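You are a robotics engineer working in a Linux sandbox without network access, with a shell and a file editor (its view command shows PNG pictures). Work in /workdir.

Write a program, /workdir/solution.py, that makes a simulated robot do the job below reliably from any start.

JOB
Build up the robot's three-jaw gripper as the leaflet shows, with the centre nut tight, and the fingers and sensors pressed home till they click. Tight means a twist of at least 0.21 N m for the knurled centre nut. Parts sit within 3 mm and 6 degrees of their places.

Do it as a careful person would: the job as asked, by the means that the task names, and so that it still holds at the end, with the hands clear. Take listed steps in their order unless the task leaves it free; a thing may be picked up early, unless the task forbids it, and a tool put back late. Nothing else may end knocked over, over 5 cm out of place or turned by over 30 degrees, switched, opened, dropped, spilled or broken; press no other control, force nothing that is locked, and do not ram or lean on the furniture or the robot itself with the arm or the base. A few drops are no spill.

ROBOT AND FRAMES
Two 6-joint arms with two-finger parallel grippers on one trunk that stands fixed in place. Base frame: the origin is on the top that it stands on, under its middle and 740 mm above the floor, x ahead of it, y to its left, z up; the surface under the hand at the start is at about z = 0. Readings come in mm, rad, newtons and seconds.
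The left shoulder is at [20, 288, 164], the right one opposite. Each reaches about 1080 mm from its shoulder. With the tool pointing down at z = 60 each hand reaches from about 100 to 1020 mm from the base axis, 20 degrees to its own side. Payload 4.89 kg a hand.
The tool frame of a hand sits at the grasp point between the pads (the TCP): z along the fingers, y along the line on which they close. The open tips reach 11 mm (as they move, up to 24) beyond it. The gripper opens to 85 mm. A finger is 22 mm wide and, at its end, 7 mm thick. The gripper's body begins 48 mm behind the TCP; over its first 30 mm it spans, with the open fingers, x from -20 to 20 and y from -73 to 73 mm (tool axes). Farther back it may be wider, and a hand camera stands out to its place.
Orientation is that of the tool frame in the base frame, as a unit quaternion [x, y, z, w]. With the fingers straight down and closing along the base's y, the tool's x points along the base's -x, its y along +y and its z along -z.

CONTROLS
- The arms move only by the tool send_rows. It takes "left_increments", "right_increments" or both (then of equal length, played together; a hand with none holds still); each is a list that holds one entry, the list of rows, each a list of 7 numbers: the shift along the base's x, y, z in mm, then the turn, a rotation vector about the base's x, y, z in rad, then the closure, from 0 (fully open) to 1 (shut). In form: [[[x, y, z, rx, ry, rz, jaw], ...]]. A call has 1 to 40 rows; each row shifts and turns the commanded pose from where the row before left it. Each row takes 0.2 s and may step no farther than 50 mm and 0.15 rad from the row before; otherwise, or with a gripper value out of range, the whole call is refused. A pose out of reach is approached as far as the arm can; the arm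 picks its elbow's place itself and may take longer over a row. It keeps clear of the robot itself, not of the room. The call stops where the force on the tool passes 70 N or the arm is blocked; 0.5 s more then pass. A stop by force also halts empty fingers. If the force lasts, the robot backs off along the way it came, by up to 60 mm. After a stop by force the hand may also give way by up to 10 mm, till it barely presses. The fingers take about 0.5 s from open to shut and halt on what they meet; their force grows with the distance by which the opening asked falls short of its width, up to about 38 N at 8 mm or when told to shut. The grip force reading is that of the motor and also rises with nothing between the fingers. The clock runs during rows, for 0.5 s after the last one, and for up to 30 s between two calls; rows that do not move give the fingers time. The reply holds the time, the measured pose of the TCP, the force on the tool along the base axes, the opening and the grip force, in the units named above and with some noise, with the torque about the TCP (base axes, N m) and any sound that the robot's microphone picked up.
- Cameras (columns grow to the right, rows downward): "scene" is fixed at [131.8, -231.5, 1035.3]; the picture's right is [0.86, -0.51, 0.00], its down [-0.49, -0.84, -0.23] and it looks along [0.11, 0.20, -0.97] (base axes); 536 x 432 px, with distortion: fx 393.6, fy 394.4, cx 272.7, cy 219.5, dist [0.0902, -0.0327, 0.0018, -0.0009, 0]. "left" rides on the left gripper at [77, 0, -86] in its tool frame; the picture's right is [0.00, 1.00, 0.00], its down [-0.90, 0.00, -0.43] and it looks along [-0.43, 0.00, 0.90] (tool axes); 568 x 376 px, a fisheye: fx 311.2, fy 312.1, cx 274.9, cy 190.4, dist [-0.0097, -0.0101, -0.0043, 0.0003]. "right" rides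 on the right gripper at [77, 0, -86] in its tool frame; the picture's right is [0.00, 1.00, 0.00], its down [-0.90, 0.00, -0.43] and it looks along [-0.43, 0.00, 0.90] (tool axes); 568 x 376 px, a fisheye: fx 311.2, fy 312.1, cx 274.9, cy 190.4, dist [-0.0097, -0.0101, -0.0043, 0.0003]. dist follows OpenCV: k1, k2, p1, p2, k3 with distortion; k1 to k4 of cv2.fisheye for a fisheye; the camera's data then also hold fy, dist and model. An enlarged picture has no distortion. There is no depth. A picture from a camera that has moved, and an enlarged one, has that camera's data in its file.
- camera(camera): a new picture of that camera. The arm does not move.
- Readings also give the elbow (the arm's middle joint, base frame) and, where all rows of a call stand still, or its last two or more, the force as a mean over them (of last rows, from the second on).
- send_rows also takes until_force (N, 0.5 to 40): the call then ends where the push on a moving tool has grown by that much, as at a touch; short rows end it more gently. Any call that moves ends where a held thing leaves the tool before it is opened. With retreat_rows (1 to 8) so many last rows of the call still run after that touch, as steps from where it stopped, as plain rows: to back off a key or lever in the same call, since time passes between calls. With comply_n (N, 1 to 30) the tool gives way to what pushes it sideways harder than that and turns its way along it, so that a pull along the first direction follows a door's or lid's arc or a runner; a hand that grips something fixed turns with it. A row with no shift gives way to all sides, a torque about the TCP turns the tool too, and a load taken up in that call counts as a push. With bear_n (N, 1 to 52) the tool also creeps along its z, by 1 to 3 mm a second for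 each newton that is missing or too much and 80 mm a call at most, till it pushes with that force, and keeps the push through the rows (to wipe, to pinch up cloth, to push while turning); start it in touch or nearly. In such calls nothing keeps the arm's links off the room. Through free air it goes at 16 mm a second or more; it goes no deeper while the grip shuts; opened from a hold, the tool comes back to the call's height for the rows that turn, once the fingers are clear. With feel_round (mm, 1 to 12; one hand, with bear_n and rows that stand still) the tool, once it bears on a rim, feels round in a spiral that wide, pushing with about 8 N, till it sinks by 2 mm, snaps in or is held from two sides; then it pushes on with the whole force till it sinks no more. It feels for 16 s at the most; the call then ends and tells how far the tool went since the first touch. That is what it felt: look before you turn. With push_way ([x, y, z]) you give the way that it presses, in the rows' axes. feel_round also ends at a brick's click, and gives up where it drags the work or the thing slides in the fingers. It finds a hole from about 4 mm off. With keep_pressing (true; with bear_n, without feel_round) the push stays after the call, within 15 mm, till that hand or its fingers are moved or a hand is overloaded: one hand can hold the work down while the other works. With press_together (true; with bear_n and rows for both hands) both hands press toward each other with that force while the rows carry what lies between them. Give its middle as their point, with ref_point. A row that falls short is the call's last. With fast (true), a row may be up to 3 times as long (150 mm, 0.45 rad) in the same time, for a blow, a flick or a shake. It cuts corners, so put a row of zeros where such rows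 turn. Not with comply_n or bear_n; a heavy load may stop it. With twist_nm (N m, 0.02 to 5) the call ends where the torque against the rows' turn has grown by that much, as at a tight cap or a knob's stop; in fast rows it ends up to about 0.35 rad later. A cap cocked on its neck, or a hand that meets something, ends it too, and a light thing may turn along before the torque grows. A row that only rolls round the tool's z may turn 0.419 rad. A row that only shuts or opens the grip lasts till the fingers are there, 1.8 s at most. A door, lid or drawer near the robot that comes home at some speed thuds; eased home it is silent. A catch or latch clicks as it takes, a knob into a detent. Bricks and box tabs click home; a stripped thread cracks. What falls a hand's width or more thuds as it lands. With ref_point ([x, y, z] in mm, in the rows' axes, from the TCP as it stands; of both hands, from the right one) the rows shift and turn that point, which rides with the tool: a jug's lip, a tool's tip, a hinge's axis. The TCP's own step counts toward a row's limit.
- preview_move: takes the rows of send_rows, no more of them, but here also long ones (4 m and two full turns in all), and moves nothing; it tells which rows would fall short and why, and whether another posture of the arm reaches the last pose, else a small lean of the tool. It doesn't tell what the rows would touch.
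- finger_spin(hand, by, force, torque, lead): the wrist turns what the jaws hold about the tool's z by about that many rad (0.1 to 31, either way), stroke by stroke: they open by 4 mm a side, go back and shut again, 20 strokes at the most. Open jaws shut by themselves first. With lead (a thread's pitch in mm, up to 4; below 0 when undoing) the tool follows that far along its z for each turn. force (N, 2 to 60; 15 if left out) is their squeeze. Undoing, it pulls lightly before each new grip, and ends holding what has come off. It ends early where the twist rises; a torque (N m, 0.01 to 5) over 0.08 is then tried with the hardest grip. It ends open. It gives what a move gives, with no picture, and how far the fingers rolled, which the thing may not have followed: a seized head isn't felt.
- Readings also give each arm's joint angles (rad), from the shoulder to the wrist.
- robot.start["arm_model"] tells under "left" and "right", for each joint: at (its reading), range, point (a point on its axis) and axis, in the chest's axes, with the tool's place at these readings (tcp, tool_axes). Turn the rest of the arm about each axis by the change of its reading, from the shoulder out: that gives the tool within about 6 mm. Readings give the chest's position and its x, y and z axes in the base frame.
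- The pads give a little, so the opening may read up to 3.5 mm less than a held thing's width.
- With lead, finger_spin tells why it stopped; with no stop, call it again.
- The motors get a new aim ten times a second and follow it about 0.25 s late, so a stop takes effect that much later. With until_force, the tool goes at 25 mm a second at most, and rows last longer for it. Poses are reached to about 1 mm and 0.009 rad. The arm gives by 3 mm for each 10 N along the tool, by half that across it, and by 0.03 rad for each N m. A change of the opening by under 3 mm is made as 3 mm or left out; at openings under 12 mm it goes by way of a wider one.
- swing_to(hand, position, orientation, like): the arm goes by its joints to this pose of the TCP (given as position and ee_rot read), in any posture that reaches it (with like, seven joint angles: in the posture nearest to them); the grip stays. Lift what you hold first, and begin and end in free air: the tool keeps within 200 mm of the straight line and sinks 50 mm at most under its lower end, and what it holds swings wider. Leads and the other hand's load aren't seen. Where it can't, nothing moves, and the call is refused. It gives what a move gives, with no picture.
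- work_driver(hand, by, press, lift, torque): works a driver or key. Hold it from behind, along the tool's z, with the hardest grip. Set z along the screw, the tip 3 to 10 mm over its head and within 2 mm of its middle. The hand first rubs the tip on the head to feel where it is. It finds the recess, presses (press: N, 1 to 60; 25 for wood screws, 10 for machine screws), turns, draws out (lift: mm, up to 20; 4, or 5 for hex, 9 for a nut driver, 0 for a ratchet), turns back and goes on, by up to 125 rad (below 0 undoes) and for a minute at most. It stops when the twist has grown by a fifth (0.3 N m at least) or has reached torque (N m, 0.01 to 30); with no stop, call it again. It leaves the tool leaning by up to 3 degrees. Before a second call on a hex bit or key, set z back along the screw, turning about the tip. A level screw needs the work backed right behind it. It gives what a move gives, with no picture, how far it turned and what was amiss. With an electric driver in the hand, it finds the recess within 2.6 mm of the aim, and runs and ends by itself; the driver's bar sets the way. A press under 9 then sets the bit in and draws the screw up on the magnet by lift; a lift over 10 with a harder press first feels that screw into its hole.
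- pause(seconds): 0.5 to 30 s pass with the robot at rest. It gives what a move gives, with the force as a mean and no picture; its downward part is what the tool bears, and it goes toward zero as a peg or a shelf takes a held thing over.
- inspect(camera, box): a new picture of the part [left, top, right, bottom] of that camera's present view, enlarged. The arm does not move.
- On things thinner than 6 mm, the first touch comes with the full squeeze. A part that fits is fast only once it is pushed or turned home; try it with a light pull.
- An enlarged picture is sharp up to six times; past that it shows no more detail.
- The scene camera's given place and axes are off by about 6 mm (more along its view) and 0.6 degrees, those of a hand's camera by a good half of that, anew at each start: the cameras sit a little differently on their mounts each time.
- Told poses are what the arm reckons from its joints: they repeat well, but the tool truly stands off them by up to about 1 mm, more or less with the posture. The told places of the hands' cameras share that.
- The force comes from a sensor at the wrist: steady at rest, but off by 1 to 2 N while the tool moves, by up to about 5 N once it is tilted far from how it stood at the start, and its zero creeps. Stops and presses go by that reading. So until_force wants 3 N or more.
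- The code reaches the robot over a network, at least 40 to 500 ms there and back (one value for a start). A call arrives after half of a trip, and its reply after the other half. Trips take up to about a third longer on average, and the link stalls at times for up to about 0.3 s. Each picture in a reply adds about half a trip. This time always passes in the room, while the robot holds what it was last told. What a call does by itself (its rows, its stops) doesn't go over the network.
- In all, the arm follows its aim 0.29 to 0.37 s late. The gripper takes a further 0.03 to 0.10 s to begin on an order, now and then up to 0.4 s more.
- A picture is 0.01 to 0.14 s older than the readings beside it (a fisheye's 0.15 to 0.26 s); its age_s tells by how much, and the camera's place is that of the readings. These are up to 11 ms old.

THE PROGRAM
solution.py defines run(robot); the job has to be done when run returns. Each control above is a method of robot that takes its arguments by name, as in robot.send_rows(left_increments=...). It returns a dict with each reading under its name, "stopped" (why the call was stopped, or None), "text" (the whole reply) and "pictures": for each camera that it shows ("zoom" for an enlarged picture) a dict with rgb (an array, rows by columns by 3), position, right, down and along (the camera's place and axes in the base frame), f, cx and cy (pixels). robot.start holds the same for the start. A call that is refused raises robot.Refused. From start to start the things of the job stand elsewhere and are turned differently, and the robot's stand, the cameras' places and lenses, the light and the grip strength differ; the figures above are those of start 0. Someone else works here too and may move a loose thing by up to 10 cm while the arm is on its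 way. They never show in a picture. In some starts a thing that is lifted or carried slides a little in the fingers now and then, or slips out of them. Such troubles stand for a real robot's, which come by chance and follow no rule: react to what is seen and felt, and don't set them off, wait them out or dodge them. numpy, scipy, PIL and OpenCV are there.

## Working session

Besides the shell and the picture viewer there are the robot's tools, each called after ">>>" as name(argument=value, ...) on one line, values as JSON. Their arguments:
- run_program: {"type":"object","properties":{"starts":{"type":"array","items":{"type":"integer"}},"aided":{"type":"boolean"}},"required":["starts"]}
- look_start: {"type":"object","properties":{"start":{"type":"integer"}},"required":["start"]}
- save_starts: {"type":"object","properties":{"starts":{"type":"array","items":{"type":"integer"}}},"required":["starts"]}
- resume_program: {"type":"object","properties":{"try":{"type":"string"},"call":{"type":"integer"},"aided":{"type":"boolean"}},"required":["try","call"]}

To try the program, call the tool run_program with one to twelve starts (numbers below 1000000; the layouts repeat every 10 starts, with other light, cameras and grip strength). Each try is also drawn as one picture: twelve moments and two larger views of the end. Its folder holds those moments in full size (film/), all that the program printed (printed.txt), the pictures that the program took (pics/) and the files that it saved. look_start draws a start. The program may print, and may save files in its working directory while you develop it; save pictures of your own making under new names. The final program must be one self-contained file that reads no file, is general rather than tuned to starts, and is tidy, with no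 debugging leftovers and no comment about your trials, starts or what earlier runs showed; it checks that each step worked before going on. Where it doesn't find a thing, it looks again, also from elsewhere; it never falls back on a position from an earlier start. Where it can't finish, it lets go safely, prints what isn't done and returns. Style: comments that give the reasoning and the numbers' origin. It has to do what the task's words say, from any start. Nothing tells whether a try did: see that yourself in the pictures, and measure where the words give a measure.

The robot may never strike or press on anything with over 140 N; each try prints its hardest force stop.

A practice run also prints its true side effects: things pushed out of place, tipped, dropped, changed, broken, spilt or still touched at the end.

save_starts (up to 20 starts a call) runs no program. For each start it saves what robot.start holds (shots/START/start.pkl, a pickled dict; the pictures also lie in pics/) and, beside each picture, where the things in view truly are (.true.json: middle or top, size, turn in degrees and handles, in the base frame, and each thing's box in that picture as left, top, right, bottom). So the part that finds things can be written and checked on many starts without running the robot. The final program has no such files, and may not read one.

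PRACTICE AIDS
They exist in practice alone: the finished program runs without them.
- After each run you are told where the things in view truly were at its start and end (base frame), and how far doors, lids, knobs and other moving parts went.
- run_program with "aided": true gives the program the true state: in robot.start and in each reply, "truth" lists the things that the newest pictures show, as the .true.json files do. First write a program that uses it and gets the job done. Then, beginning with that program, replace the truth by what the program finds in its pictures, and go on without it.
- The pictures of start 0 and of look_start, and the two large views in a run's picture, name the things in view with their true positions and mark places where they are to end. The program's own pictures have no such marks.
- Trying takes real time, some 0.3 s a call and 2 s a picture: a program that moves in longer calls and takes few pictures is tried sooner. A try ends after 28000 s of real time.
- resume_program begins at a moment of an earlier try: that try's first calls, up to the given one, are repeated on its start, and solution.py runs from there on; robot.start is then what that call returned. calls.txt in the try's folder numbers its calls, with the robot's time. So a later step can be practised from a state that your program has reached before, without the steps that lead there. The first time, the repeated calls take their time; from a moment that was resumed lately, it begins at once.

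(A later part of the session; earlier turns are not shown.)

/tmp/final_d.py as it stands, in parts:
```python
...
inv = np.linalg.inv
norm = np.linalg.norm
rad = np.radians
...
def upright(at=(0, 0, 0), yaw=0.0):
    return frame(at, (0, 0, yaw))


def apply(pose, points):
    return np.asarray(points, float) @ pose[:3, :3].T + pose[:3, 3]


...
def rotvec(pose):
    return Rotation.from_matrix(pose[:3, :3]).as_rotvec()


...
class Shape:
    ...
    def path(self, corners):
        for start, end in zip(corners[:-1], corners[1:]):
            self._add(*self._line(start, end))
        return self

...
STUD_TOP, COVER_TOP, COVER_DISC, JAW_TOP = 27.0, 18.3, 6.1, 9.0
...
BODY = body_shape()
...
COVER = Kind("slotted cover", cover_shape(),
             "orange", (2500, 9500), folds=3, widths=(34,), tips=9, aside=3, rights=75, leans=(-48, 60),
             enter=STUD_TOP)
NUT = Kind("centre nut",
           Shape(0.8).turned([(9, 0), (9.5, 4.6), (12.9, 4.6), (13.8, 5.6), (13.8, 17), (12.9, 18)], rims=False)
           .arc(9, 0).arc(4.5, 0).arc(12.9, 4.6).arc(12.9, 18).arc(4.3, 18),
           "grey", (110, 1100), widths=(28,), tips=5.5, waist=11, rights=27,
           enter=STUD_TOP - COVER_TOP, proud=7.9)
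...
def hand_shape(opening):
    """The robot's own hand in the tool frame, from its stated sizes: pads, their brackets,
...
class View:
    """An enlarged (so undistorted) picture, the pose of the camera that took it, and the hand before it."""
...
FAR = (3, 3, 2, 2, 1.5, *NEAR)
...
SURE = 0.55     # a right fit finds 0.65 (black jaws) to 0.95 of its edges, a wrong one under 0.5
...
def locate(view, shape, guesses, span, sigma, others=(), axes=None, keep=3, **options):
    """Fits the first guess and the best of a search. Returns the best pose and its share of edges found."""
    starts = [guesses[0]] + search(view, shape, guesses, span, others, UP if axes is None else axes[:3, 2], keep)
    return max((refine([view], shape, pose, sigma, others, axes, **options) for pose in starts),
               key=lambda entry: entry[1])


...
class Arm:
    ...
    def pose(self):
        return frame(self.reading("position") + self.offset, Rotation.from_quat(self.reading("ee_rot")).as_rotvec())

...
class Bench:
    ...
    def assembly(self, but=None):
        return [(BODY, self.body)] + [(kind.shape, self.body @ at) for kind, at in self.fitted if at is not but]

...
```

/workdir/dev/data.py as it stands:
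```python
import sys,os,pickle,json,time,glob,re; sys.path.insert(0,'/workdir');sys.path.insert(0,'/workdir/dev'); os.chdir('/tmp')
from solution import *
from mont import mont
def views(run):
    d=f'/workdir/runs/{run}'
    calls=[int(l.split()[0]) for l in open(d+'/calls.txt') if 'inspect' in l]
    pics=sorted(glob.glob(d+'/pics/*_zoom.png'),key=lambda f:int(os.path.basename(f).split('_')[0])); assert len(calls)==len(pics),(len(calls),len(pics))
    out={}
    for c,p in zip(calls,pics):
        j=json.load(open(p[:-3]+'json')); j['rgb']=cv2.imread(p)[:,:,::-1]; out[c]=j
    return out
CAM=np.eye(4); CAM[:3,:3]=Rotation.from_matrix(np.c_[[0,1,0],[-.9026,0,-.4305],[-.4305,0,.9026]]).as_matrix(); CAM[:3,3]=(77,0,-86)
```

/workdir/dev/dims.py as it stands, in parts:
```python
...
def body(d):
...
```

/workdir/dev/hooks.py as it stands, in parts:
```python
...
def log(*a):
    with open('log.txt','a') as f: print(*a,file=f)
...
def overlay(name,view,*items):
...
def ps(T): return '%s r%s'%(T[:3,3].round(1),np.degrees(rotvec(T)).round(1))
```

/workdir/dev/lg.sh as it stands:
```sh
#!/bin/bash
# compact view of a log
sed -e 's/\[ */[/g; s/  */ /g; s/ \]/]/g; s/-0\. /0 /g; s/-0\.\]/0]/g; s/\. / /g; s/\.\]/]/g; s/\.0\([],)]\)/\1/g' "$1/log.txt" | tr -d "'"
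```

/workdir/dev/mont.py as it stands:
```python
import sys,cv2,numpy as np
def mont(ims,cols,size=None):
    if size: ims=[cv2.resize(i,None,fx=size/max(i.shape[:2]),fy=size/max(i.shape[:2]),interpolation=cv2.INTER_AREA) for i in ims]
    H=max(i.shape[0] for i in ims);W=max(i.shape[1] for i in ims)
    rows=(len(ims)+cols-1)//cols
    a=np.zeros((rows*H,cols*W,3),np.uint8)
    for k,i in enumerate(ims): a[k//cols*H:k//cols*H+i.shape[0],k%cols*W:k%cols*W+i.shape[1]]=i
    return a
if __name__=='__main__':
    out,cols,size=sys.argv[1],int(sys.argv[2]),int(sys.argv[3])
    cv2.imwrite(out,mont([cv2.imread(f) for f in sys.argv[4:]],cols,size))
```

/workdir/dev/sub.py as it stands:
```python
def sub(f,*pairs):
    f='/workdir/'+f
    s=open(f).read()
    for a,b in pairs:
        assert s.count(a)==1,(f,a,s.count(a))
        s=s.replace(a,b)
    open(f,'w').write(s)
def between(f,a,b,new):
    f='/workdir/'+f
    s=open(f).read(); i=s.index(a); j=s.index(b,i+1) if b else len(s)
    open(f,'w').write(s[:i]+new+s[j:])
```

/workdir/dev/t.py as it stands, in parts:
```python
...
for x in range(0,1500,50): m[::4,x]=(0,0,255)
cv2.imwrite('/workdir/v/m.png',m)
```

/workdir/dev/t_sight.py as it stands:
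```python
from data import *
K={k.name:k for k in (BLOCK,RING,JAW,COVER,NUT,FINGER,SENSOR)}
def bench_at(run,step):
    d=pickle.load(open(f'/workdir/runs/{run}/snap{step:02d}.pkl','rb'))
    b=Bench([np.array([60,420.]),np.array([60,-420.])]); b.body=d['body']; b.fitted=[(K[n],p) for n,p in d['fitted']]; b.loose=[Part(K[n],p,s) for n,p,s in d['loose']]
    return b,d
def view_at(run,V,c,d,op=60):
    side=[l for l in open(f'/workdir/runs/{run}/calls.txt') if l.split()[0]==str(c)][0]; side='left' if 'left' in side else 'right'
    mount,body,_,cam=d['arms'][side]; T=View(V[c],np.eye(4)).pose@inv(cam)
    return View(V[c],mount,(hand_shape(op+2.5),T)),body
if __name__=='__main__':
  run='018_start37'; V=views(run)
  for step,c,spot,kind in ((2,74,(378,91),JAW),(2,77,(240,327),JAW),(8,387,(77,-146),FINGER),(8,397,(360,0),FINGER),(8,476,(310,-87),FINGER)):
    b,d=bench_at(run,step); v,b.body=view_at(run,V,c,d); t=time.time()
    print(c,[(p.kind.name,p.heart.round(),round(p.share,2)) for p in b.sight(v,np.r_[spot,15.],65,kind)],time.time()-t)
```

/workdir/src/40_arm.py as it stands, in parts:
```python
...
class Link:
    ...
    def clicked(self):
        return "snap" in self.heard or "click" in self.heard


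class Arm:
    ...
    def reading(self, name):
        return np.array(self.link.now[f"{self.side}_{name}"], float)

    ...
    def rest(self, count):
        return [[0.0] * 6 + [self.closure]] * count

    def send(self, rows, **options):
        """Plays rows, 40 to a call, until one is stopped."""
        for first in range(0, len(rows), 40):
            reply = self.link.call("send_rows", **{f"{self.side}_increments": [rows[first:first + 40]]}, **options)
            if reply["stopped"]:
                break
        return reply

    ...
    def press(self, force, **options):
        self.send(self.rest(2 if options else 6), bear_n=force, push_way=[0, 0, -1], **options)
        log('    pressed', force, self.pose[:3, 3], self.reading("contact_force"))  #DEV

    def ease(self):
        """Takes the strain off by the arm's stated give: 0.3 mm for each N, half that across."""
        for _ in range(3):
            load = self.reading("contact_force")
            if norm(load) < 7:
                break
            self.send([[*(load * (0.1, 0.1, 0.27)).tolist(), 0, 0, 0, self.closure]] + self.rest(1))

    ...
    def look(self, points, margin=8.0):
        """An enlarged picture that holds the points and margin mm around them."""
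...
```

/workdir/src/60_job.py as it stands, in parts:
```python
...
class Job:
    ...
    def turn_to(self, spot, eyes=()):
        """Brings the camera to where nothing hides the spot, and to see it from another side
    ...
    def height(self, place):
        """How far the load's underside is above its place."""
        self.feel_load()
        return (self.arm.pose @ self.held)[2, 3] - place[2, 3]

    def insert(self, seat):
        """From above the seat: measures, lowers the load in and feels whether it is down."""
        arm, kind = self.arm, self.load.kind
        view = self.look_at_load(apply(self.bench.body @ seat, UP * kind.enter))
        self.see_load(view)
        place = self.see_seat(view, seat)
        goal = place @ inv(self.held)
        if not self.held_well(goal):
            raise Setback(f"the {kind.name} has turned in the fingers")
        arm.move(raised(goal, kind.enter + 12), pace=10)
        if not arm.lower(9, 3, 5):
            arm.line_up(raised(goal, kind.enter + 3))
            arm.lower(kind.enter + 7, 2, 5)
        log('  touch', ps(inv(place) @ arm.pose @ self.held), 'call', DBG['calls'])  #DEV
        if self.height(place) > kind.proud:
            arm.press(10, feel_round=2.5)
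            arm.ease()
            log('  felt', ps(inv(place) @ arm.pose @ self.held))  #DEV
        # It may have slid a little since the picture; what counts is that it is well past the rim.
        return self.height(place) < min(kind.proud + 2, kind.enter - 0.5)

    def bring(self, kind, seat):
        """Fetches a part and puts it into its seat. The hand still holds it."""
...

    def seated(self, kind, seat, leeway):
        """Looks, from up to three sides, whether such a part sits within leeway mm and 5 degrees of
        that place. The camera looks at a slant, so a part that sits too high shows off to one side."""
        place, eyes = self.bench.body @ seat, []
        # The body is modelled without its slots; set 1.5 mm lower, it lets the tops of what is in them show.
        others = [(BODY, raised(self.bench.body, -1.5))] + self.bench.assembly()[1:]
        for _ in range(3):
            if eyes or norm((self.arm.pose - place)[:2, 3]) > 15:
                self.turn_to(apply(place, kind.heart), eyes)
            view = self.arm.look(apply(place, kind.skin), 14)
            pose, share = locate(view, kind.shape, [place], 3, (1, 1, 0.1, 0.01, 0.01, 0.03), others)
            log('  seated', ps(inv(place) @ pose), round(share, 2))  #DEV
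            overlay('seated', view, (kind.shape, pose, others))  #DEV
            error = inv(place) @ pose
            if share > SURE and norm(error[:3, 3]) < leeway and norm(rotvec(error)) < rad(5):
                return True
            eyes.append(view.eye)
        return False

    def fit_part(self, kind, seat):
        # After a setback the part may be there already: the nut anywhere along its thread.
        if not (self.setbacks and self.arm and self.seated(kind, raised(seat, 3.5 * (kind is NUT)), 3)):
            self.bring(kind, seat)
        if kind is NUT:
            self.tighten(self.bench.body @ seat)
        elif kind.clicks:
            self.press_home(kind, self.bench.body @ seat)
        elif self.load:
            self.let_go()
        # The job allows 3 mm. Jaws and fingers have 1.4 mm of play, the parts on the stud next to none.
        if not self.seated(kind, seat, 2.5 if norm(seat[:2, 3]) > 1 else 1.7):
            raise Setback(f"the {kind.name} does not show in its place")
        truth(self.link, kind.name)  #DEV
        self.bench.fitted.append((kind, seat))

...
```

>>> run_program(starts=[4181,20392,733,91254,5605,318846,1277,64038,809,152970])

```text
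start 4181: the program ran to its end; ended at 750 s after 297 calls; force stops 0; side effects: none; picture: runs/034_start4181/film.png
truly, at the start (base frame, mm): bronze wedge ring middle [151.0, -26.0, 11.0], turned -82.0 degrees; base jaw middle [274.0, 91.0, 16.0], turned -121.0 degrees; base jaw middle [183.0, 36.0, 16.0], turned -128.0 degrees; base jaw middle [231.0, 147.0, 16.0], turned -87.0 degrees; slotted cover middle [294.0, -247.0, 9.0], turned -98.0 degrees; knurled centre nut middle [123.0, 113.0, 9.0], turned -93.0 degrees; gripper finger middle [198.0, -166.0, 22.0], turned -77.0 degrees; gripper finger middle [299.0, -352.0, 22.0], turned -68.0 degrees; gripper finger middle [209.0, -371.0, 22.0], turned -122.0 degrees; jaw sensor middle [129.0, 255.0, 33.0], turned -65.0 degrees; jaw sensor middle [148.0, 215.0, 33.0], turned -65.0 degrees; lid middle [615.0, -550.0, 160.0], turned -90.0 degrees; leaflet middle [648.0, -25.0, 133.0], turned -93.0 degrees; travel mug middle [615.0, -550.0, 77.0], turned -90.0 degrees; tape measure middle [615.0, 380.0, 33.0], turned -65.0 degrees
truly, at the end (base frame, mm): bronze wedge ring middle [260.0, -50.0, 67.0], turned -98.0 degrees; base jaw middle [244.0, -22.0, 72.0], turned 120.0 degrees; base jaw middle [290.0, -50.0, 72.0], turned 0.0 degrees; base jaw middle [244.0, -77.0, 72.0], turned 61.0 degrees; slotted cover middle [259.0, -50.0, 77.0], turned -90.0 degrees; knurled centre nut middle [260.0, -50.0, 95.0], turned -147.0 degrees; gripper finger middle [290.0, -50.0, 99.0], turned -167.0 degrees; gripper finger middle [244.0, -22.0, 99.0], turned 52.0 degrees; gripper finger middle [244.0, -77.0, 99.0], turned 58.0 degrees; jaw sensor middle [289.0, -100.0, 63.0], turned -35.0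 degrees
The gripper is built up.

start 20392: the program ran to its end; ended at 880 s after 300 calls; force stops 0; side effects: none; picture: runs/034_start20392/film.png
truly, at the start (base frame, mm): bronze wedge ring middle [236.0, 91.0, 11.0], turned -95.0 degrees; base jaw middle [252.0, 176.0, 16.0], turned -113.0 degrees; base jaw middle [205.0, 193.0, 16.0], turned -62.0 degrees; base jaw middle [159.0, 150.0, 16.0], turned -74.0 degrees; slotted cover middle [194.0, -136.0, 9.0], turned -74.0 degrees; knurled centre nut middle [103.0, 120.0, 9.0], turned -109.0 degrees; gripper finger middle [299.0, -257.0, 22.0], turned -105.0 degrees; gripper finger middle [318.0, -213.0, 22.0], turned -84.0 degrees; jaw sensor middle [189.0, 329.0, 33.0], turned -94.0 degrees; jaw sensor middle [186.0, 285.0, 33.0], turned -94.0 degrees; lid middle [615.0, -500.0, 160.0], turned -90.0 degrees; travel mug middle [615.0, -500.0, 77.0], turned -90.0 degrees; leaflet middle [583.0, 65.0, 133.0], turned -70.0 degrees; tape measure middle [615.0, 430.0, 33.0], turned -65.0 degrees
truly, at the end (base frame, mm): bronze wedge ring middle [260.0, 0.0, 67.0], turned -94.0 degrees; base jaw middle [245.0, 27.0, 72.0], turned 120.0 degrees; base jaw middle [245.0, -27.0, 72.0], turned -120.0 degrees; slotted cover middle [260.0, 1.0, 77.0], turned 30.0 degrees; knurled centre nut middle [260.0, 0.0, 95.0], turned -155.0 degrees; gripper finger middle [245.0, 27.0, 99.0], turned -105.0 degrees; gripper finger middle [292.0, 0.0, 99.0], turned 66.0 degrees; gripper finger middle [245.0, -27.0, 99.0], turned 102.0 degrees; jaw sensor middle [289.0, -50.0, 63.0], turned -155.0 degrees; jaw sensor middle [289.0, 50.0, 63.0], turned 102.0 degrees
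The gripper is built up.

start 733: the program ran to its end; ended at 1059 s after 406 calls; force stops 0; side effects: none; picture: runs/034_start733/film.png
truly, at the start (base frame, mm): bronze wedge ring middle [150.0, 32.0, 11.0], turned -120.0 degrees; base jaw middle [296.0, 88.0, 16.0], turned -117.0 degrees; base jaw middle [353.0, 143.0, 16.0], turned -68.0 degrees; base jaw middle [390.0, 260.0, 16.0], turned -93.0 degrees; slotted cover middle [372.0, -152.0, 9.0], turned -93.0 degrees; knurled centre nut middle [101.0, 114.0, 9.0], turned -93.0 degrees; gripper finger middle [233.0, -215.0, 22.0], turned -69.0 degrees; gripper finger middle [105.0, -319.0, 22.0], turned -61.0 degrees; gripper finger middle [287.0, -400.0, 22.0], turned -106.0 degrees; jaw sensor middle [111.0, 265.0, 33.0], turned -81.0 degrees; jaw sensor middle [118.0, 222.0, 33.0], turned -81.0 degrees; lid middle [615.0, -550.0, 160.0], turned -90.0 degrees; travel mug middle [615.0, -550.0, 77.0], turned -90.0 degrees; tape measure middle [615.0, 380.0, 33.0], turned -65.0 degrees; leaflet middle [629.0, -158.0, 133.0], turned -86.0 degrees
truly, at the end (base frame, mm): bronze wedge ring middle [260.0, -50.0, 67.0], turned -151.0 degrees; base jaw middle [291.0, -50.0, 72.0], turned 0.0 degrees; base jaw middle [244.0, -23.0, 72.0], turned 119.0 degrees; base jaw middle [244.0, -77.0, 72.0], turned 60.0 degrees; slotted cover middle [261.0, -50.0, 77.0], turned -90.0 degrees; knurled centre nut middle [260.0, -50.0, 95.0], turned -153.0 degrees; gripper finger middle [291.0, -50.0, 99.0], turned -174.0 degrees; gripper finger middle [244.0, -23.0, 99.0], turned -15.0 degrees; gripper finger middle [244.0, -77.0, 99.0], turned 45.0 degrees; jaw sensor middle [289.0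, -100.0, 63.0], turned -81.0 degrees
Setback: stopped in row 19 (right hand): the held thing left the tool; the commanded pose is now the measured one
Setback: the centre nut has to be put down for a better hold
The gripper is built up.

start 91254: the program ran to its end; ended at 723 s after 288 calls; force stops 0; side effects: none; picture: runs/034_start91254/film.png
truly, at the start (base frame, mm): bronze wedge ring middle [171.0, 122.0, 11.0], turned -65.0 degrees; base jaw middle [303.0, 139.0, 16.0], turned -59.0 degrees; base jaw middle [377.0, 197.0, 16.0], turned -111.0 degrees; base jaw middle [208.0, 232.0, 16.0], turned -128.0 degrees; slotted cover middle [353.0, -180.0, 9.0], turned -93.0 degrees; knurled centre nut middle [246.0, 183.0, 9.0], turned -107.0 degrees; gripper finger middle [227.0, -189.0, 22.0], turned -59.0 degrees; gripper finger middle [297.0, -317.0, 22.0], turned -89.0 degrees; gripper finger middle [190.0, -247.0, 22.0], turned -116.0 degrees; jaw sensor middle [118.0, 265.0, 33.0], turned -64.0 degrees; jaw sensor middle [138.0, 225.0, 33.0], turned -64.0 degrees; lid middle [615.0, -500.0, 160.0], turned -90.0 degrees; travel mug middle [615.0, -500.0, 77.0], turned -90.0 degrees; leaflet middle [612.0, -3.0, 133.0], turned -81.0 degrees; tape measure middle [615.0, 430.0, 33.0], turned -65.0 degrees
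truly, at the end (base frame, mm): base jaw middle [292.0, 0.0, 72.0], turned 0.0 degrees; base jaw middle [244.0, 27.0, 72.0], turned 120.0 degrees; base jaw middle [244.0, -27.0, 72.0], turned -120.0 degrees; slotted cover middle [260.0, -1.0, 77.0], turned -90.0 degrees; knurled centre nut middle [260.0, 0.0, 95.0], turned -130.0 degrees; gripper finger middle [292.0, 0.0, 99.0], turned -179.0 degrees; gripper finger middle [244.0, -27.0, 99.0], turned 31.0 degrees; gripper finger middle [244.0, 27.0, 99.0], turned 35.0 degrees; jaw sensor middle [289.0, -50.0, 63.0], turned -64.0 degrees; jaw sensor middle [289.0, 50.0, 63.0], turned 55.0 degrees
The gripper is built up.

start 5605: the program ran to its end; ended at 818 s after 325 calls; force stops 0; side effects: none; picture: runs/034_start5605/film.png
truly, at the start (base frame, mm): bronze wedge ring middle [210.0, 98.0, 11.0], turned -56.0 degrees; base jaw middle [385.0, 86.0, 16.0], turned -94.0 degrees; base jaw middle [289.0, 166.0, 16.0], turned -97.0 degrees; base jaw middle [376.0, 254.0, 16.0], turned -93.0 degrees; slotted cover middle [259.0, -124.0, 9.0], turned -101.0 degrees; knurled centre nut middle [243.0, 176.0, 9.0], turned -99.0 degrees; gripper finger middle [106.0, -196.0, 22.0], turned -97.0 degrees; gripper finger middle [210.0, -239.0, 22.0], turned -69.0 degrees; gripper finger middle [344.0, -328.0, 22.0], turned -62.0 degrees; jaw sensor middle [192.0, 327.0, 33.0], turned -123.0 degrees; jaw sensor middle [168.0, 291.0, 33.0], turned -123.0 degrees; leaflet middle [577.0, 110.0, 133.0], turned -71.0 degrees; lid middle [615.0, -500.0, 160.0], turned -90.0 degrees; travel mug middle [615.0, -500.0, 77.0], turned -90.0 degrees; tape measure middle [615.0, 430.0, 33.0], turned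 -65.0 degrees
truly, at the end (base frame, mm): bronze wedge ring middle [260.0, 0.0, 67.0], turned -71.0 degrees; base jaw middle [291.0, 0.0, 72.0], turned 0.0 degrees; base jaw middle [245.0, 26.0, 72.0], turned 120.0 degrees; base jaw middle [244.0, -26.0, 72.0], turned -120.0 degrees; slotted cover middle [260.0, 0.0, 77.0], turned -90.0 degrees; knurled centre nut middle [260.0, 0.0, 95.0], turned -116.0 degrees; gripper finger middle [291.0, 0.0, 99.0], turned -112.0 degrees; gripper finger middle [245.0, 26.0, 99.0], turned 57.0 degrees; gripper finger middle [244.0, -26.0, 99.0], turned 58.0 degrees; jaw sensor middle [289.0, -50.0, 63.0], turned 177.0 degrees; jaw sensor middle [289.0, 50.0, 63.0], turned 26.0 degrees
Setback: the base jaw has to be put down for a better hold
The gripper is built up.

start 318846: the program ran to its end; ended at 820 s after 319 calls; force stops 0; side effects: none; picture: runs/034_start318846/film.png
truly, at the start (base frame, mm): bronze wedge ring middle [119.0, 59.0, 11.0], turned -124.0 degrees; base jaw middle [351.0, 83.0, 16.0], turned -90.0 degrees; base jaw middle [271.0, 232.0, 16.0], turned -66.0 degrees; base jaw middle [228.0, 243.0, 16.0], turned -124.0 degrees; slotted cover middle [338.0, -183.0, 9.0], turned -103.0 degrees; knurled centre nut middle [214.0, 160.0, 9.0], turned -119.0 degrees; gripper finger middle [100.0, -110.0, 22.0], turned -61.0 degrees; gripper finger middle [234.0, -177.0, 22.0], turned -105.0 degrees; gripper finger middle [153.0, -293.0, 22.0], turned -61.0 degrees; jaw sensor middle [111.0, 235.0, 33.0], turned -82.0 degrees; jaw sensor middle [117.0, 191.0, 33.0], turned -82.0 degrees; lid middle [615.0, -500.0, 160.0], turned -90.0 degrees; leaflet middle [629.0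, -119.0, 133.0], turned -99.0 degrees; travel mug middle [615.0, -500.0, 77.0], turned -90.0 degrees; tape measure middle [615.0, 430.0, 33.0], turned -65.0 degrees
truly, at the end (base frame, mm): bronze wedge ring middle [260.0, 0.0, 67.0], turned -154.0 degrees; base jaw middle [291.0, 0.0, 72.0], turned 0.0 degrees; base jaw middle [245.0, -26.0, 72.0], turned -120.0 degrees; base jaw middle [245.0, 27.0, 72.0], turned 119.0 degrees; slotted cover middle [260.0, 0.0, 77.0], turned -90.0 degrees; knurled centre nut middle [260.0, 0.0, 95.0], turned -151.0 degrees; gripper finger middle [291.0, 0.0, 99.0], turned -31.0 degrees; gripper finger middle [245.0, 27.0, 99.0], turned 16.0 degrees; gripper finger middle [245.0, -26.0, 99.0], turned 88.0 degrees; jaw sensor middle [289.0, -50.0, 63.0], turned -83.0 degrees; jaw sensor middle [289.0, 50.0, 63.0], turned 158.0 degrees
Setback: the base jaw was not caught properly
The gripper is built up.

start 1277: the program ran to its end; ended at 1065 s after 433 calls; force stops 0; side effects: none; picture: runs/034_start1277/film.png
truly, at the start (base frame, mm): bronze wedge ring middle [198.0, 139.0, 11.0], turned -80.0 degrees; base jaw middle [313.0, 121.0, 16.0], turned -87.0 degrees; base jaw middle [379.0, 91.0, 16.0], turned -123.0 degrees; base jaw middle [241.0, 327.0, 16.0], turned -125.0 degrees; slotted cover middle [371.0, -63.0, 9.0], turned -121.0 degrees; knurled centre nut middle [340.0, 248.0, 9.0], turned -69.0 degrees; gripper finger middle [265.0, -144.0, 22.0], turned -92.0 degrees; gripper finger middle [76.0, -145.0, 22.0], turned -107.0 degrees; gripper finger middle [172.0, -377.0, 22.0], turned -108.0 degrees; jaw sensor middle [154.0, 318.0, 33.0], turned -73.0 degrees; jaw sensor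 middle [167.0, 276.0, 33.0], turned -73.0 degrees; leaflet middle [621.0, -64.0, 133.0], turned -84.0 degrees; lid middle [615.0, -500.0, 160.0], turned -90.0 degrees; travel mug middle [615.0, -500.0, 77.0], turned -90.0 degrees; tape measure middle [615.0, 430.0, 33.0], turned -65.0 degrees
truly, at the end (base frame, mm): bronze wedge ring middle [260.0, 0.0, 67.0], turned -96.0 degrees; base jaw middle [290.0, 0.0, 72.0], turned 0.0 degrees; base jaw middle [245.0, 27.0, 72.0], turned 119.0 degrees; base jaw middle [244.0, -27.0, 72.0], turned -121.0 degrees; slotted cover middle [260.0, 0.0, 77.0], turned -91.0 degrees; knurled centre nut middle [260.0, 0.0, 95.0], turned -22.0 degrees; gripper finger middle [290.0, 0.0, 99.0], turned 66.0 degrees; gripper finger middle [245.0, 27.0, 99.0], turned 43.0 degrees; gripper finger middle [244.0, -27.0, 99.0], turned 102.0 degrees; jaw sensor middle [289.0, -50.0, 63.0], turned -73.0 degrees; jaw sensor middle [289.0, 50.0, 63.0], turned 77.0 degrees
Setback: the wedge ring is no longer where it was
Setback: stopped in row 11 (right hand): the held thing left the tool; the commanded pose is now the measured one
Setback: the centre nut has to be put down for a better hold
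Setback: the centre nut has to be put down for a better hold
Setback: the right arm fell short
The gripper is built up.

start 64038: the program ran to its end; ended at 798 s after 318 calls; force stops 0; side effects: none; picture: runs/034_start64038/film.png
truly, at the start (base frame, mm): bronze wedge ring middle [208.0, 134.0, 11.0], turned -82.0 degrees; base jaw middle [265.0, 101.0, 16.0], turned -109.0 degrees; base jaw middle [350.0, 160.0, 16.0], turned -60.0 degrees; base jaw middle [383.0, 275.0, 16.0], turned -95.0 degrees; slotted cover middle [327.0, -137.0, 9.0], turned -100.0 degrees; knurled centre nut middle [206.0, 252.0, 9.0], turned -71.0 degrees; gripper finger middle [229.0, -161.0, 22.0], turned -88.0 degrees; gripper finger middle [96.0, -164.0, 22.0], turned -66.0 degrees; gripper finger middle [179.0, -360.0, 22.0], turned -127.0 degrees; jaw sensor middle [143.0, 310.0, 33.0], turned -83.0 degrees; jaw sensor middle [149.0, 266.0, 33.0], turned -83.0 degrees; lid middle [615.0, -500.0, 160.0], turned -90.0 degrees; travel mug middle [615.0, -500.0, 77.0], turned -90.0 degrees; leaflet middle [612.0, 69.0, 133.0], turned -83.0 degrees; tape measure middle [615.0, 430.0, 33.0], turned -65.0 degrees
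truly, at the end (base frame, mm): bronze wedge ring middle [260.0, 0.0, 67.0], turned -97.0 degrees; base jaw middle [292.0, 0.0, 72.0], turned 0.0 degrees; base jaw middle [245.0, 26.0, 72.0], turned 120.0 degrees; base jaw middle [245.0, -27.0, 72.0], turned 59.0 degrees; slotted cover middle [260.0, 1.0, 77.0], turned -89.0 degrees; knurled centre nut middle [260.0, 0.0, 95.0], turned -59.0 degrees; gripper finger middle [292.0, 0.0, 99.0], turned 152.0 degrees; gripper finger middle [245.0, 26.0, 99.0], turned 85.0 degrees; gripper finger middle [245.0, -27.0, 99.0], turned 53.0 degrees; jaw sensor middle [289.0, -50.0, 63.0], turned -53.0 degrees; jaw sensor middle [289.0, 50.0, 63.0], turned 111.0 degrees
Setback: the base jaw is no longer where it was
The gripper is built up.

start 809: the program ran to its end; ended at 1270 s after 528 calls; force stops 0; side effects: none; picture: runs/034_start809/film.png
truly, at the start (base frame, mm): bronze wedge ring middle [147.0, 159.0, 11.0], turned -109.0 degrees; base jaw middle [202.0, 188.0, 16.0], turned -78.0 degrees; base jaw middle [377.0, 134.0, 16.0], turned -66.0 degrees; base jaw middle [332.0, 297.0, 16.0], turned -80.0 degrees; slotted cover middle [387.0, -151.0, 9.0], turned -61.0 degrees; knurled centre nut middle [80.0, 137.0, 9.0], turned -88.0 degrees; gripper finger middle [158.0, -219.0, 22.0], turned -76.0 degrees; gripper finger middle [319.0, -325.0, 22.0], turned -117.0 degrees; gripper finger middle [93.0, -285.0, 22.0], turned -107.0 degrees; jaw sensor middle [183.0, 318.0, 33.0], turned -123.0 degrees; jaw sensor middle [159.0, 281.0, 33.0], turned -123.0 degrees; lid middle [615.0, -500.0, 160.0], turned -90.0 degrees; leaflet middle [620.0, -51.0, 133.0], turned -94.0 degrees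; travel mug middle [615.0, -500.0, 77.0], turned -90.0 degrees; tape measure middle [615.0, 430.0, 33.0], turned -65.0 degrees
truly, at the end (base frame, mm): bronze wedge ring middle [260.0, 0.0, 67.0], turned -138.0 degrees; base jaw middle [244.0, 27.0, 72.0], turned 119.0 degrees; base jaw middle [290.0, 0.0, 72.0], turned 0.0 degrees; base jaw middle [245.0, -26.0, 72.0], turned 59.0 degrees; slotted cover middle [260.0, 0.0, 77.0], turned -91.0 degrees; knurled centre nut middle [260.0, 0.0, 102.0], turned -146.0 degrees; gripper finger middle [158.0, -219.0, 22.0], turned -76.0 degrees; gripper finger middle [319.0, -325.0, 22.0], turned -117.0 degrees; gripper finger middle [93.0, -285.0, 22.0], turned -107.0 degrees; jaw sensor middle [183.0, 318.0, 33.0], turned -123.0 degrees; jaw sensor middle [159.0, 281.0, 33.0], turned -123.0 degrees
Setback: the slotted cover was not caught properly
Setback: stopped in row 4 (right hand): the held thing left the tool; the commanded pose is now the measured one
Setback: stopped in row 5 (right hand): the held thing left the tool; the commanded pose is now the measured one
Setback: stopped in row 5 (right hand): the held thing left the tool; the commanded pose is now the measured one
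Setback: stopped in row 5 (right hand): the held thing left the tool; the commanded pose is now the measured one
Setback: stopped in row 5 (right hand): the held thing left the tool; the commanded pose is now the measured one
Setback: stopped in row 5 (right hand): the held thing left the tool; the commanded pose is now the measured one
Setback: stopped in row 5 (right hand): the held thing left the tool; the commanded pose is now the measured one
Setback: stopped in row 5 (right hand): the held thing left the tool; the commanded pose is now the measured one
Setback: stopped in row 6 (right hand): the held thing left the tool; the commanded pose is now the measured one
Setback: stopped in row 5 (right hand): the held thing left the tool; the commanded pose is now the measured one
Setback: stopped in row 5 (right hand): the held thing left the tool; the commanded pose is now the measured one
Setback: stopped in row 5 (right hand): the held thing left the tool; the commanded pose is now the measured one
Not done: centre nut, gripper finger, gripper finger, gripper finger, jaw sensor, jaw sensor

start 152970: the program ran to its end; ended at 933 s after 341 calls; force stops 0; side effects: none; picture: runs/034_start152970/film.png
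truly, at the start (base frame, mm): bronze wedge ring middle [165.0, 2.0, 11.0], turned -78.0 degrees; base jaw middle [200.0, 121.0, 16.0], turned -54.0 degrees; base jaw middle [323.0, 150.0, 16.0], turned -58.0 degrees; base jaw middle [331.0, 210.0, 16.0], turned -78.0 degrees; slotted cover middle [243.0, -184.0, 9.0], turned -107.0 degrees; knurled centre nut middle [148.0, 178.0, 9.0], turned -85.0 degrees; gripper finger middle [139.0, -154.0, 22.0], turned -117.0 degrees; gripper finger middle [180.0, -280.0, 22.0], turned -78.0 degrees; gripper finger middle [292.0, -330.0, 22.0], turned -73.0 degrees; lid middle [615.0, -550.0, 160.0], turned -90.0 degrees; leaflet middle [654.0, -20.0, 133.0], turned -89.0 degrees; travel mug middle [615.0, -550.0, 77.0], turned -90.0 degrees; tape measure middle [615.0, 380.0, 33.0], turned -65.0 degrees
truly, at the end (base frame, mm): bronze wedge ring middle [260.0, -50.0, 67.0], turned -94.0 degrees; base jaw middle [291.0, -50.0, 72.0], turned 0.0 degrees; base jaw middle [244.0, -23.0, 72.0], turned 120.0 degrees; base jaw middle [244.0, -77.0, 72.0], turned 61.0 degrees; slotted cover middle [260.0, -50.0, 77.0], turned -90.0 degrees; knurled centre nut middle [260.0, -50.0, 95.0], turned -141.0 degrees; gripper finger middle [291.0, -50.0, 99.0], turned -132.0 degrees; gripper finger middle [244.0, -23.0, 99.0], turned 43.0 degrees; gripper finger middle [244.0, -77.0, 99.0], turned 47.0 degrees; jaw sensor middle [289.0, -100.0, 63.0], turned -95.0 degrees; jaw sensor middle [289.0, 0.0, 63.0], turned -14.0 degrees
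Setback: stopped in row 19 (right hand): the held thing left the tool; the commanded pose is now the measured one
The gripper is built up.
```

```bash
cd /workdir; awk '{printf "%s:%s:%s ", $1, int($2), substr($4,1,4)}' runs/034_start809/calls.txt | tr ' ' '\n' | sed -n 150,245p | tr '\n' ' '; echo; grep -c finger_spin runs/034_start809/calls.txt; cat > dev/t_show.py <<'E'
from data import *
import sys
run=sys.argv[1]; V=views(run); a,b=map(int,sys.argv[2:4]); ims=[]; n=int(sys.argv[4]) if len(sys.argv)>4 else 300
for c in sorted(V):
    if a<=c<=b:
        im=cv2.resize(np.ascontiguousarray(V[c]['rgb'][:,:,::-1]),(n,n),interpolation=cv2.INTER_AREA); cv2.putText(im,str(c),(4,22),0,.8,(0,255,255),2); ims.append(im)
k=min(len(ims),1500//n); ims+=[0*ims[0]]*(-len(ims)%k)
cv2.imwrite('/workdir/v/m.png',np.vstack([np.hstack(ims[i:i+k]) for i in range(0,len(ims),k)]))
E
cd dev; python3 t_show.py 034_start809 160 225
```

```text
150:323:send 151:325:send 152:329:send 153:331:send 154:334:send 155:334:insp 156:335:prev 157:341:send 158:341:insp 159:345:prev 160:349:send 161:349:insp 162:351:send 163:353:send 164:355:send 165:355:insp 166:358:send 167:359:prev 168:365:send 169:365:insp 170:367:send 171:369:send 172:371:send 173:376:send 174:377:send 175:377:prev 176:379:send 177:380:send 178:388:send 179:388:insp 180:389:insp 181:394:send 182:396:send 183:397:insp 184:398:prev 185:405:send 186:405:insp 187:406:prev 188:415:send 189:416:send 190:416:insp 191:417:prev 192:420:send 193:420:insp 194:421:insp 195:422:prev 196:428:send 197:428:insp 198:444:prev 199:448:send 200:448:insp 201:450:send 202:451:send 203:452:send 204:454:send 205:456:send 206:456:insp 207:458:send 208:458:prev 209:460:send 210:461:send 211:467:send 212:467:insp 213:467:insp 214:473:send 215:475:send 216:475:insp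 217:476:prev 218:483:send 219:483:insp 220:484:prev 221:493:send 222:494:send 223:494:insp 224:496:prev 225:499:send 226:499:insp 227:500:insp 228:501:prev 229:508:send 230:508:insp 231:524:prev 232:527:send 233:528:insp 234:530:send 235:532:send 236:533:send 237:534:insp 238:536:send 239:536:prev 240:537:send 241:539:send 242:545:send 243:546:insp 244:546:insp 245:552:send 
0
```

View /workdir/v/m.png

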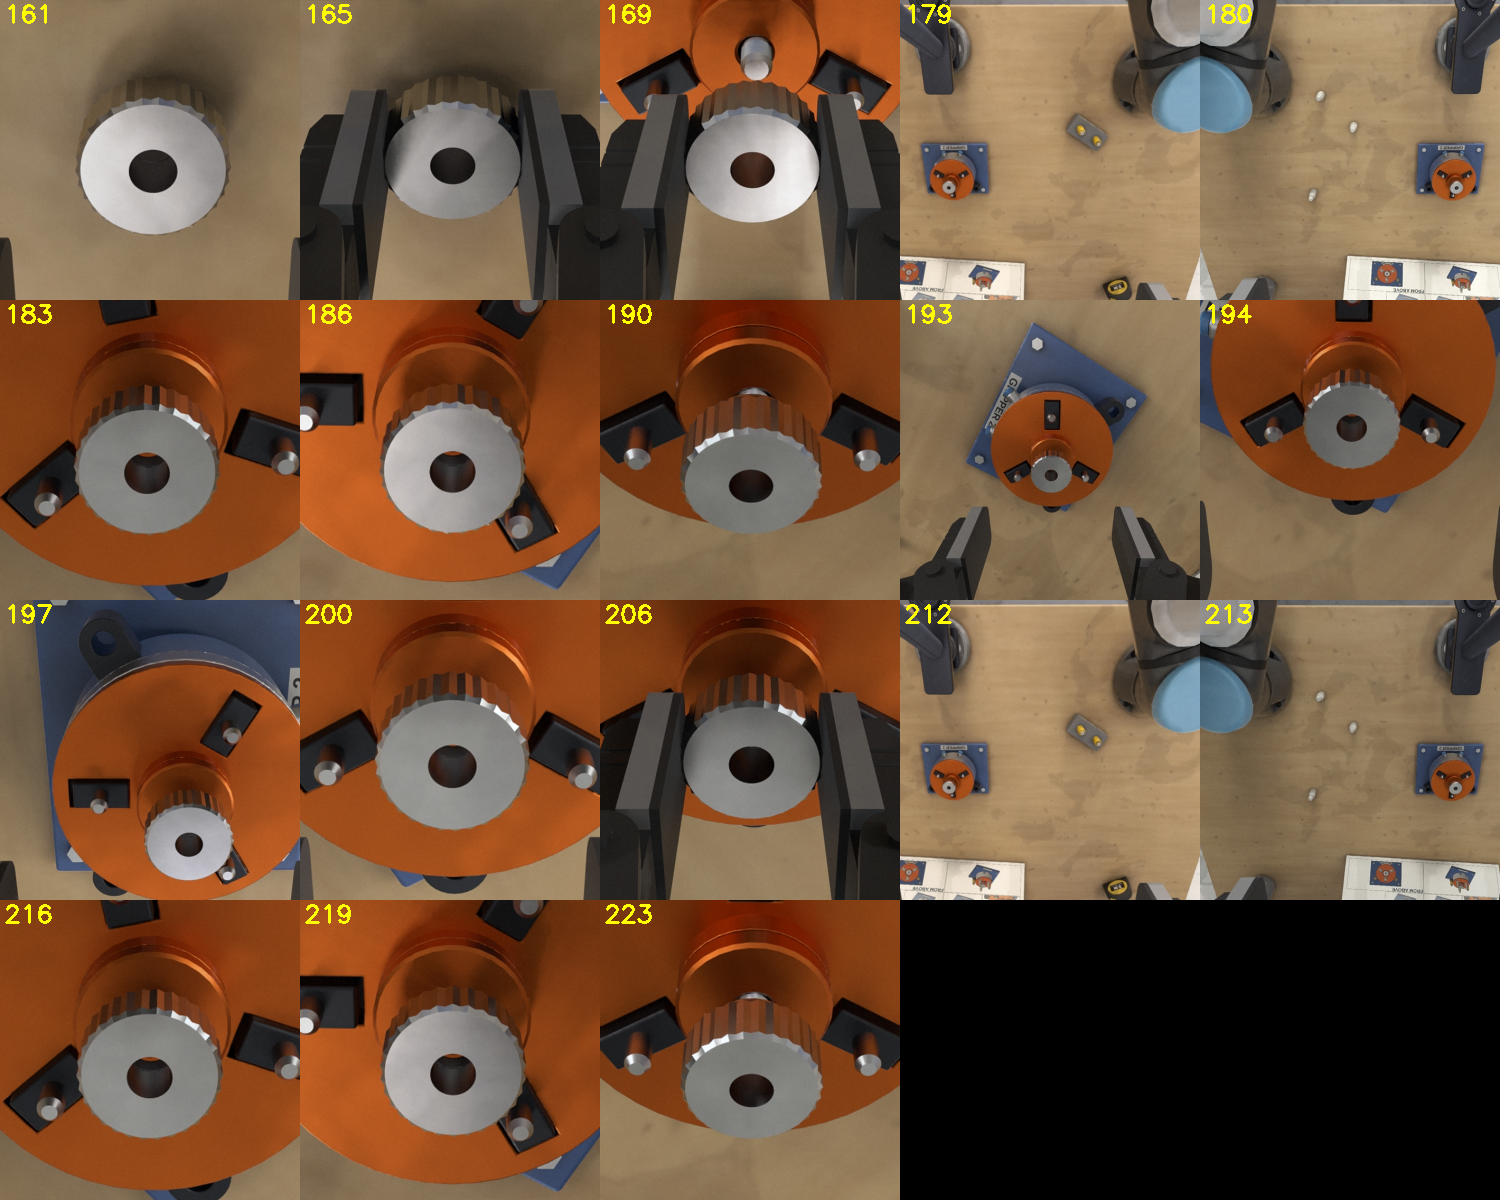

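```bash
cd /workdir/dev; cat > t_nut.py <<'E'
from t_sight import *
run='034_start809'; V=views(run); b,d=bench_at('033_start79',5); _,body,_,cam=d['arms']['right'][:4]
for c in (183,186,190):
    v=View(V[c],np.eye(4),(hand_shape(62),View(V[c],np.eye(4)).pose@inv(cam)))
    b.body,s=locate(v,COVER.shape,[body],8,(3,3,2,.01,.01,.03),reaches=FAR); out=[]
    for rise in (0,3.5,5,7.3):
        place=b.body@upright((0,0,COVER_TOP+rise))
        p,sh=locate(v,NUT.shape,[place],3,(1,1,.1,.01,.01,.03),b.assembly()); out.append('%.1f: off %.1f share %.2f'%(rise,norm((inv(place)@p)[:3,3]),sh))
    print(c,round(s,2),' | '.join(out))
E
python3 t_nut.py; cd ..; for r in runs/01[89]_* runs/026_* runs/031_*; do dev/lg.sh $r | awk '/=== step 5/,/=== step 6/' | grep "since the first touch" | cut -c1-175; done; echo; grep -n finger_spin runs/034_start1277/calls.txt | tr '\n' ' '; python3 - <<'E'
L=[l.split() for l in open('/workdir/runs/034_start1277/calls.txt')]
i=[k for k,l in enumerate(L) if l[3]=='finger_spin'][0]
print(' '.join('%s:%d:%s'%(l[0],float(l[1]),l[3][:2]) for l in L[i-22:i+45]))
E
```

```text
183 0.68 0.0: off 2.8 share 0.32 | 3.5: off 1.2 share 0.20 | 5.0: off 0.5 share 0.50 | 7.3: off 0.6 share 0.97
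186 0.63 0.0: off 3.6 share 0.29 | 3.5: off 1.9 share 0.40 | 5.0: off 1.3 share 0.47 | 7.3: off 0.5 share 0.92
190 0.63 0.0: off 4.2 share 0.25 | 3.5: off 1.4 share 0.30 | 5.0: off 2.5 share 0.59 | 7.3: off 0.4 share 0.88
 #248 t=557 send_rows: the right tool went since the first touch: [0, 0.2, -0.5] | stopped in row 2 (right hand): it sank and bears again, or is held from two sides; the comma
 #157 t=310 send_rows: the right tool went since the first touch: [-0.3, -0.6, -0.5] | stopped in row 2 (right hand): it sank and bears again, or is held from two sides; the c
 #191 t=388 send_rows: the right tool went since the first touch: [-0.2, 0.1, -0.5] | stopped in row 2 (right hand): it sank and bears again, or is held from two sides; the co
 #266 t=557 send_rows: the right tool went since the first touch: [0, -0.2, -0.4] | stopped in row 2 (right hand): it sank and bears again, or is held from two sides; the comm
 #316 t=718 send_rows: the right tool went since the first touch: [-0.1, -0.2, -0.4] | stopped in row 2 (right hand): it sank and bears again, or is held from two sides; the c

296:296 691.1 s finger_spin 298:298 753.7 s finger_spin 300:300 779.8 s finger_spin 274:573:pr 275:578:se 276:578:in 277:579:in 278:579:pr 279:585:se 280:585:in 281:601:pr 282:604:se 283:605:in 284:606:se 285:607:se 286:609:se 287:611:se 288:611:in 289:613:se 290:614:pr 291:623:se 292:623:in 293:624:se 294:626:se 295:627:se 296:691:fi 297:693:se 298:753:fi 299:756:se 300:779:fi 301:781:se 302:782:se 303:783:se 304:785:se 305:787:se 306:787:in 307:788:pr 308:790:se 309:790:in 310:794:pr 311:797:se 312:797:in 313:798:se 314:799:se 315:801:se 316:803:se 317:803:in 318:805:se 319:806:pr 320:815:se 321:815:in 322:817:se 323:819:se 324:821:se 325:823:se 326:824:se 327:825:se 328:828:se 329:828:in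 330:829:se 331:836:se 332:841:se 333:842:pr 334:849:se 335:849:in 336:852:pr 337:855:se 338:855:in 339:857:se 340:859:se
```

```bash
cd /workdir; python3 - <<'E'
import sys; sys.path.insert(0,'dev')
from sub import sub,between
sub('src/40_arm.py',
("""        self.send(self.rest(2 if options else 6), bear_n=force, push_way=[0, 0, -1], **options)
        log('    pressed', force, self.pose[:3, 3], self.reading("contact_force"))  #DEV
""","""        \"\"\"Presses down with that force. Returns what the robot felt, in its words.\"\"\"
        reply = self.send(self.rest(2 if options else 6), bear_n=force, push_way=[0, 0, -1], **options)
        log('    pressed', force, self.pose[:3, 3], self.reading("contact_force"))  #DEV
        return reply["stopped"] or ""
"""))
sub('src/60_job.py',
("""            arm.press(10, feel_round=2.5)
            arm.ease()
            log('  felt', ps(inv(place) @ arm.pose @ self.held))  #DEV
""","""            felt = arm.press(10, feel_round=2.5)
            arm.ease()
            log('  felt', ps(inv(place) @ arm.pose @ self.held))  #DEV
            # From the stud's tip the nut sinks by only 1.4 mm, too little to go by: the stud has to hold it.
            if kind is NUT and "held from two sides" not in felt and self.height(place) > kind.proud:
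                return False
"""),
("        return self.height(place) < min(kind.proud + 2, kind.enter - 0.5)\n",
 "        return self.height(place) < kind.proud + 2 or (kind.clicks and self.link.clicked())\n"))
between('src/60_job.py',"    def seated(self","        if kind is NUT:\n            self.tighten",'''    def seated(self, kind, seat, leeway, rises=(0,)):
        """Looks, from up to three sides, whether such a part sits within leeway mm and 5 degrees of
        that place, raised by one of the rises. The camera looks at a slant, so a part that sits
        too high shows off to one side."""
        place, eyes = self.bench.body @ seat, []
        # The body is modelled without its slots; set 1.5 mm lower, it lets the tops of what is in them show.
        others = [(BODY, raised(self.bench.body, -1.5))] + self.bench.assembly()[1:]
        for _ in range(3):
            if eyes or norm((self.arm.pose - place)[:2, 3]) > 15:
                self.turn_to(apply(place, kind.heart), eyes)
            view = self.arm.look(apply(place, kind.skin), 14)
            for guess in (raised(place, rise) for rise in rises):
                pose, share = locate(view, kind.shape, [guess], 3, (1, 1, 0.1, 0.01, 0.01, 0.03), others)
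                log('  seated', ps(inv(place) @ pose), round(share, 2))  #DEV
                overlay('seated', view, (kind.shape, pose, others))  #DEV
                error = inv(guess) @ pose
                if share > SURE and norm(error[:3, 3]) < leeway and norm(rotvec(error)) < rad(5):
                    return True
            eyes.append(view.eye)
        return False

    def fit_part(self, kind, seat):
        # After a setback the part may be there already: the nut anywhere along its 7.3 mm of thread.
        rises = np.linspace(7.3, 0, 6) if kind is NUT else (0,)
        if not (self.setbacks and self.arm and self.seated(kind, seat, 3, rises)):
            self.bring(kind, seat)
''')
E
./mk.sh dev/hooks.py; python3 - <<'E'
L=[l.split() for l in open('/workdir/runs/034_start1277/calls.txt')]
print(' '.join('%s:%d:%s'%(l[0],float(l[1]),l[3][:2]) for l in L[340:]))
E
cd dev; python3 t_show.py 034_start1277 326 433 187
```

```text
341:860:se 342:861:in 343:863:se 344:864:pr 345:872:se 346:873:se 347:873:in 348:876:se 349:877:se 350:879:se 351:881:se 352:882:se 353:884:se 354:886:se 355:886:in 356:887:pr 357:894:se 358:894:in 359:896:pr 360:899:se 361:899:in 362:901:se 363:903:se 364:904:se 365:904:in 366:906:se 367:908:pr 368:916:se 369:920:se 370:920:in 371:922:se 372:923:se 373:924:se 374:927:se 375:928:se 376:929:se 377:931:se 378:932:se 379:934:se 380:934:in 381:936:se 382:941:se 383:945:se 384:946:pr 385:951:se 386:951:in 387:955:pr 388:957:se 389:958:in 390:959:se 391:961:se 392:963:se 393:963:in 394:965:se 395:966:pr 396:975:se 397:977:se 398:978:in 399:980:se 400:981:se 401:983:se 402:1002:se 403:1003:se 404:1005:se 405:1006:se 406:1008:se 407:1010:se 408:1010:in 409:1011:pr 410:1020:se 411:1022:se 412:1022:in 413:1025:pr 414:1027:se 415:1027:in 416:1029:se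 417:1031:se 418:1032:se 419:1032:in 420:1034:se 421:1036:pr 422:1043:se 423:1043:in 424:1045:se 425:1046:se 426:1049:se 427:1051:se 428:1052:se 429:1054:se 430:1056:se 431:1056:in 432:1058:se 433:1064:se
```

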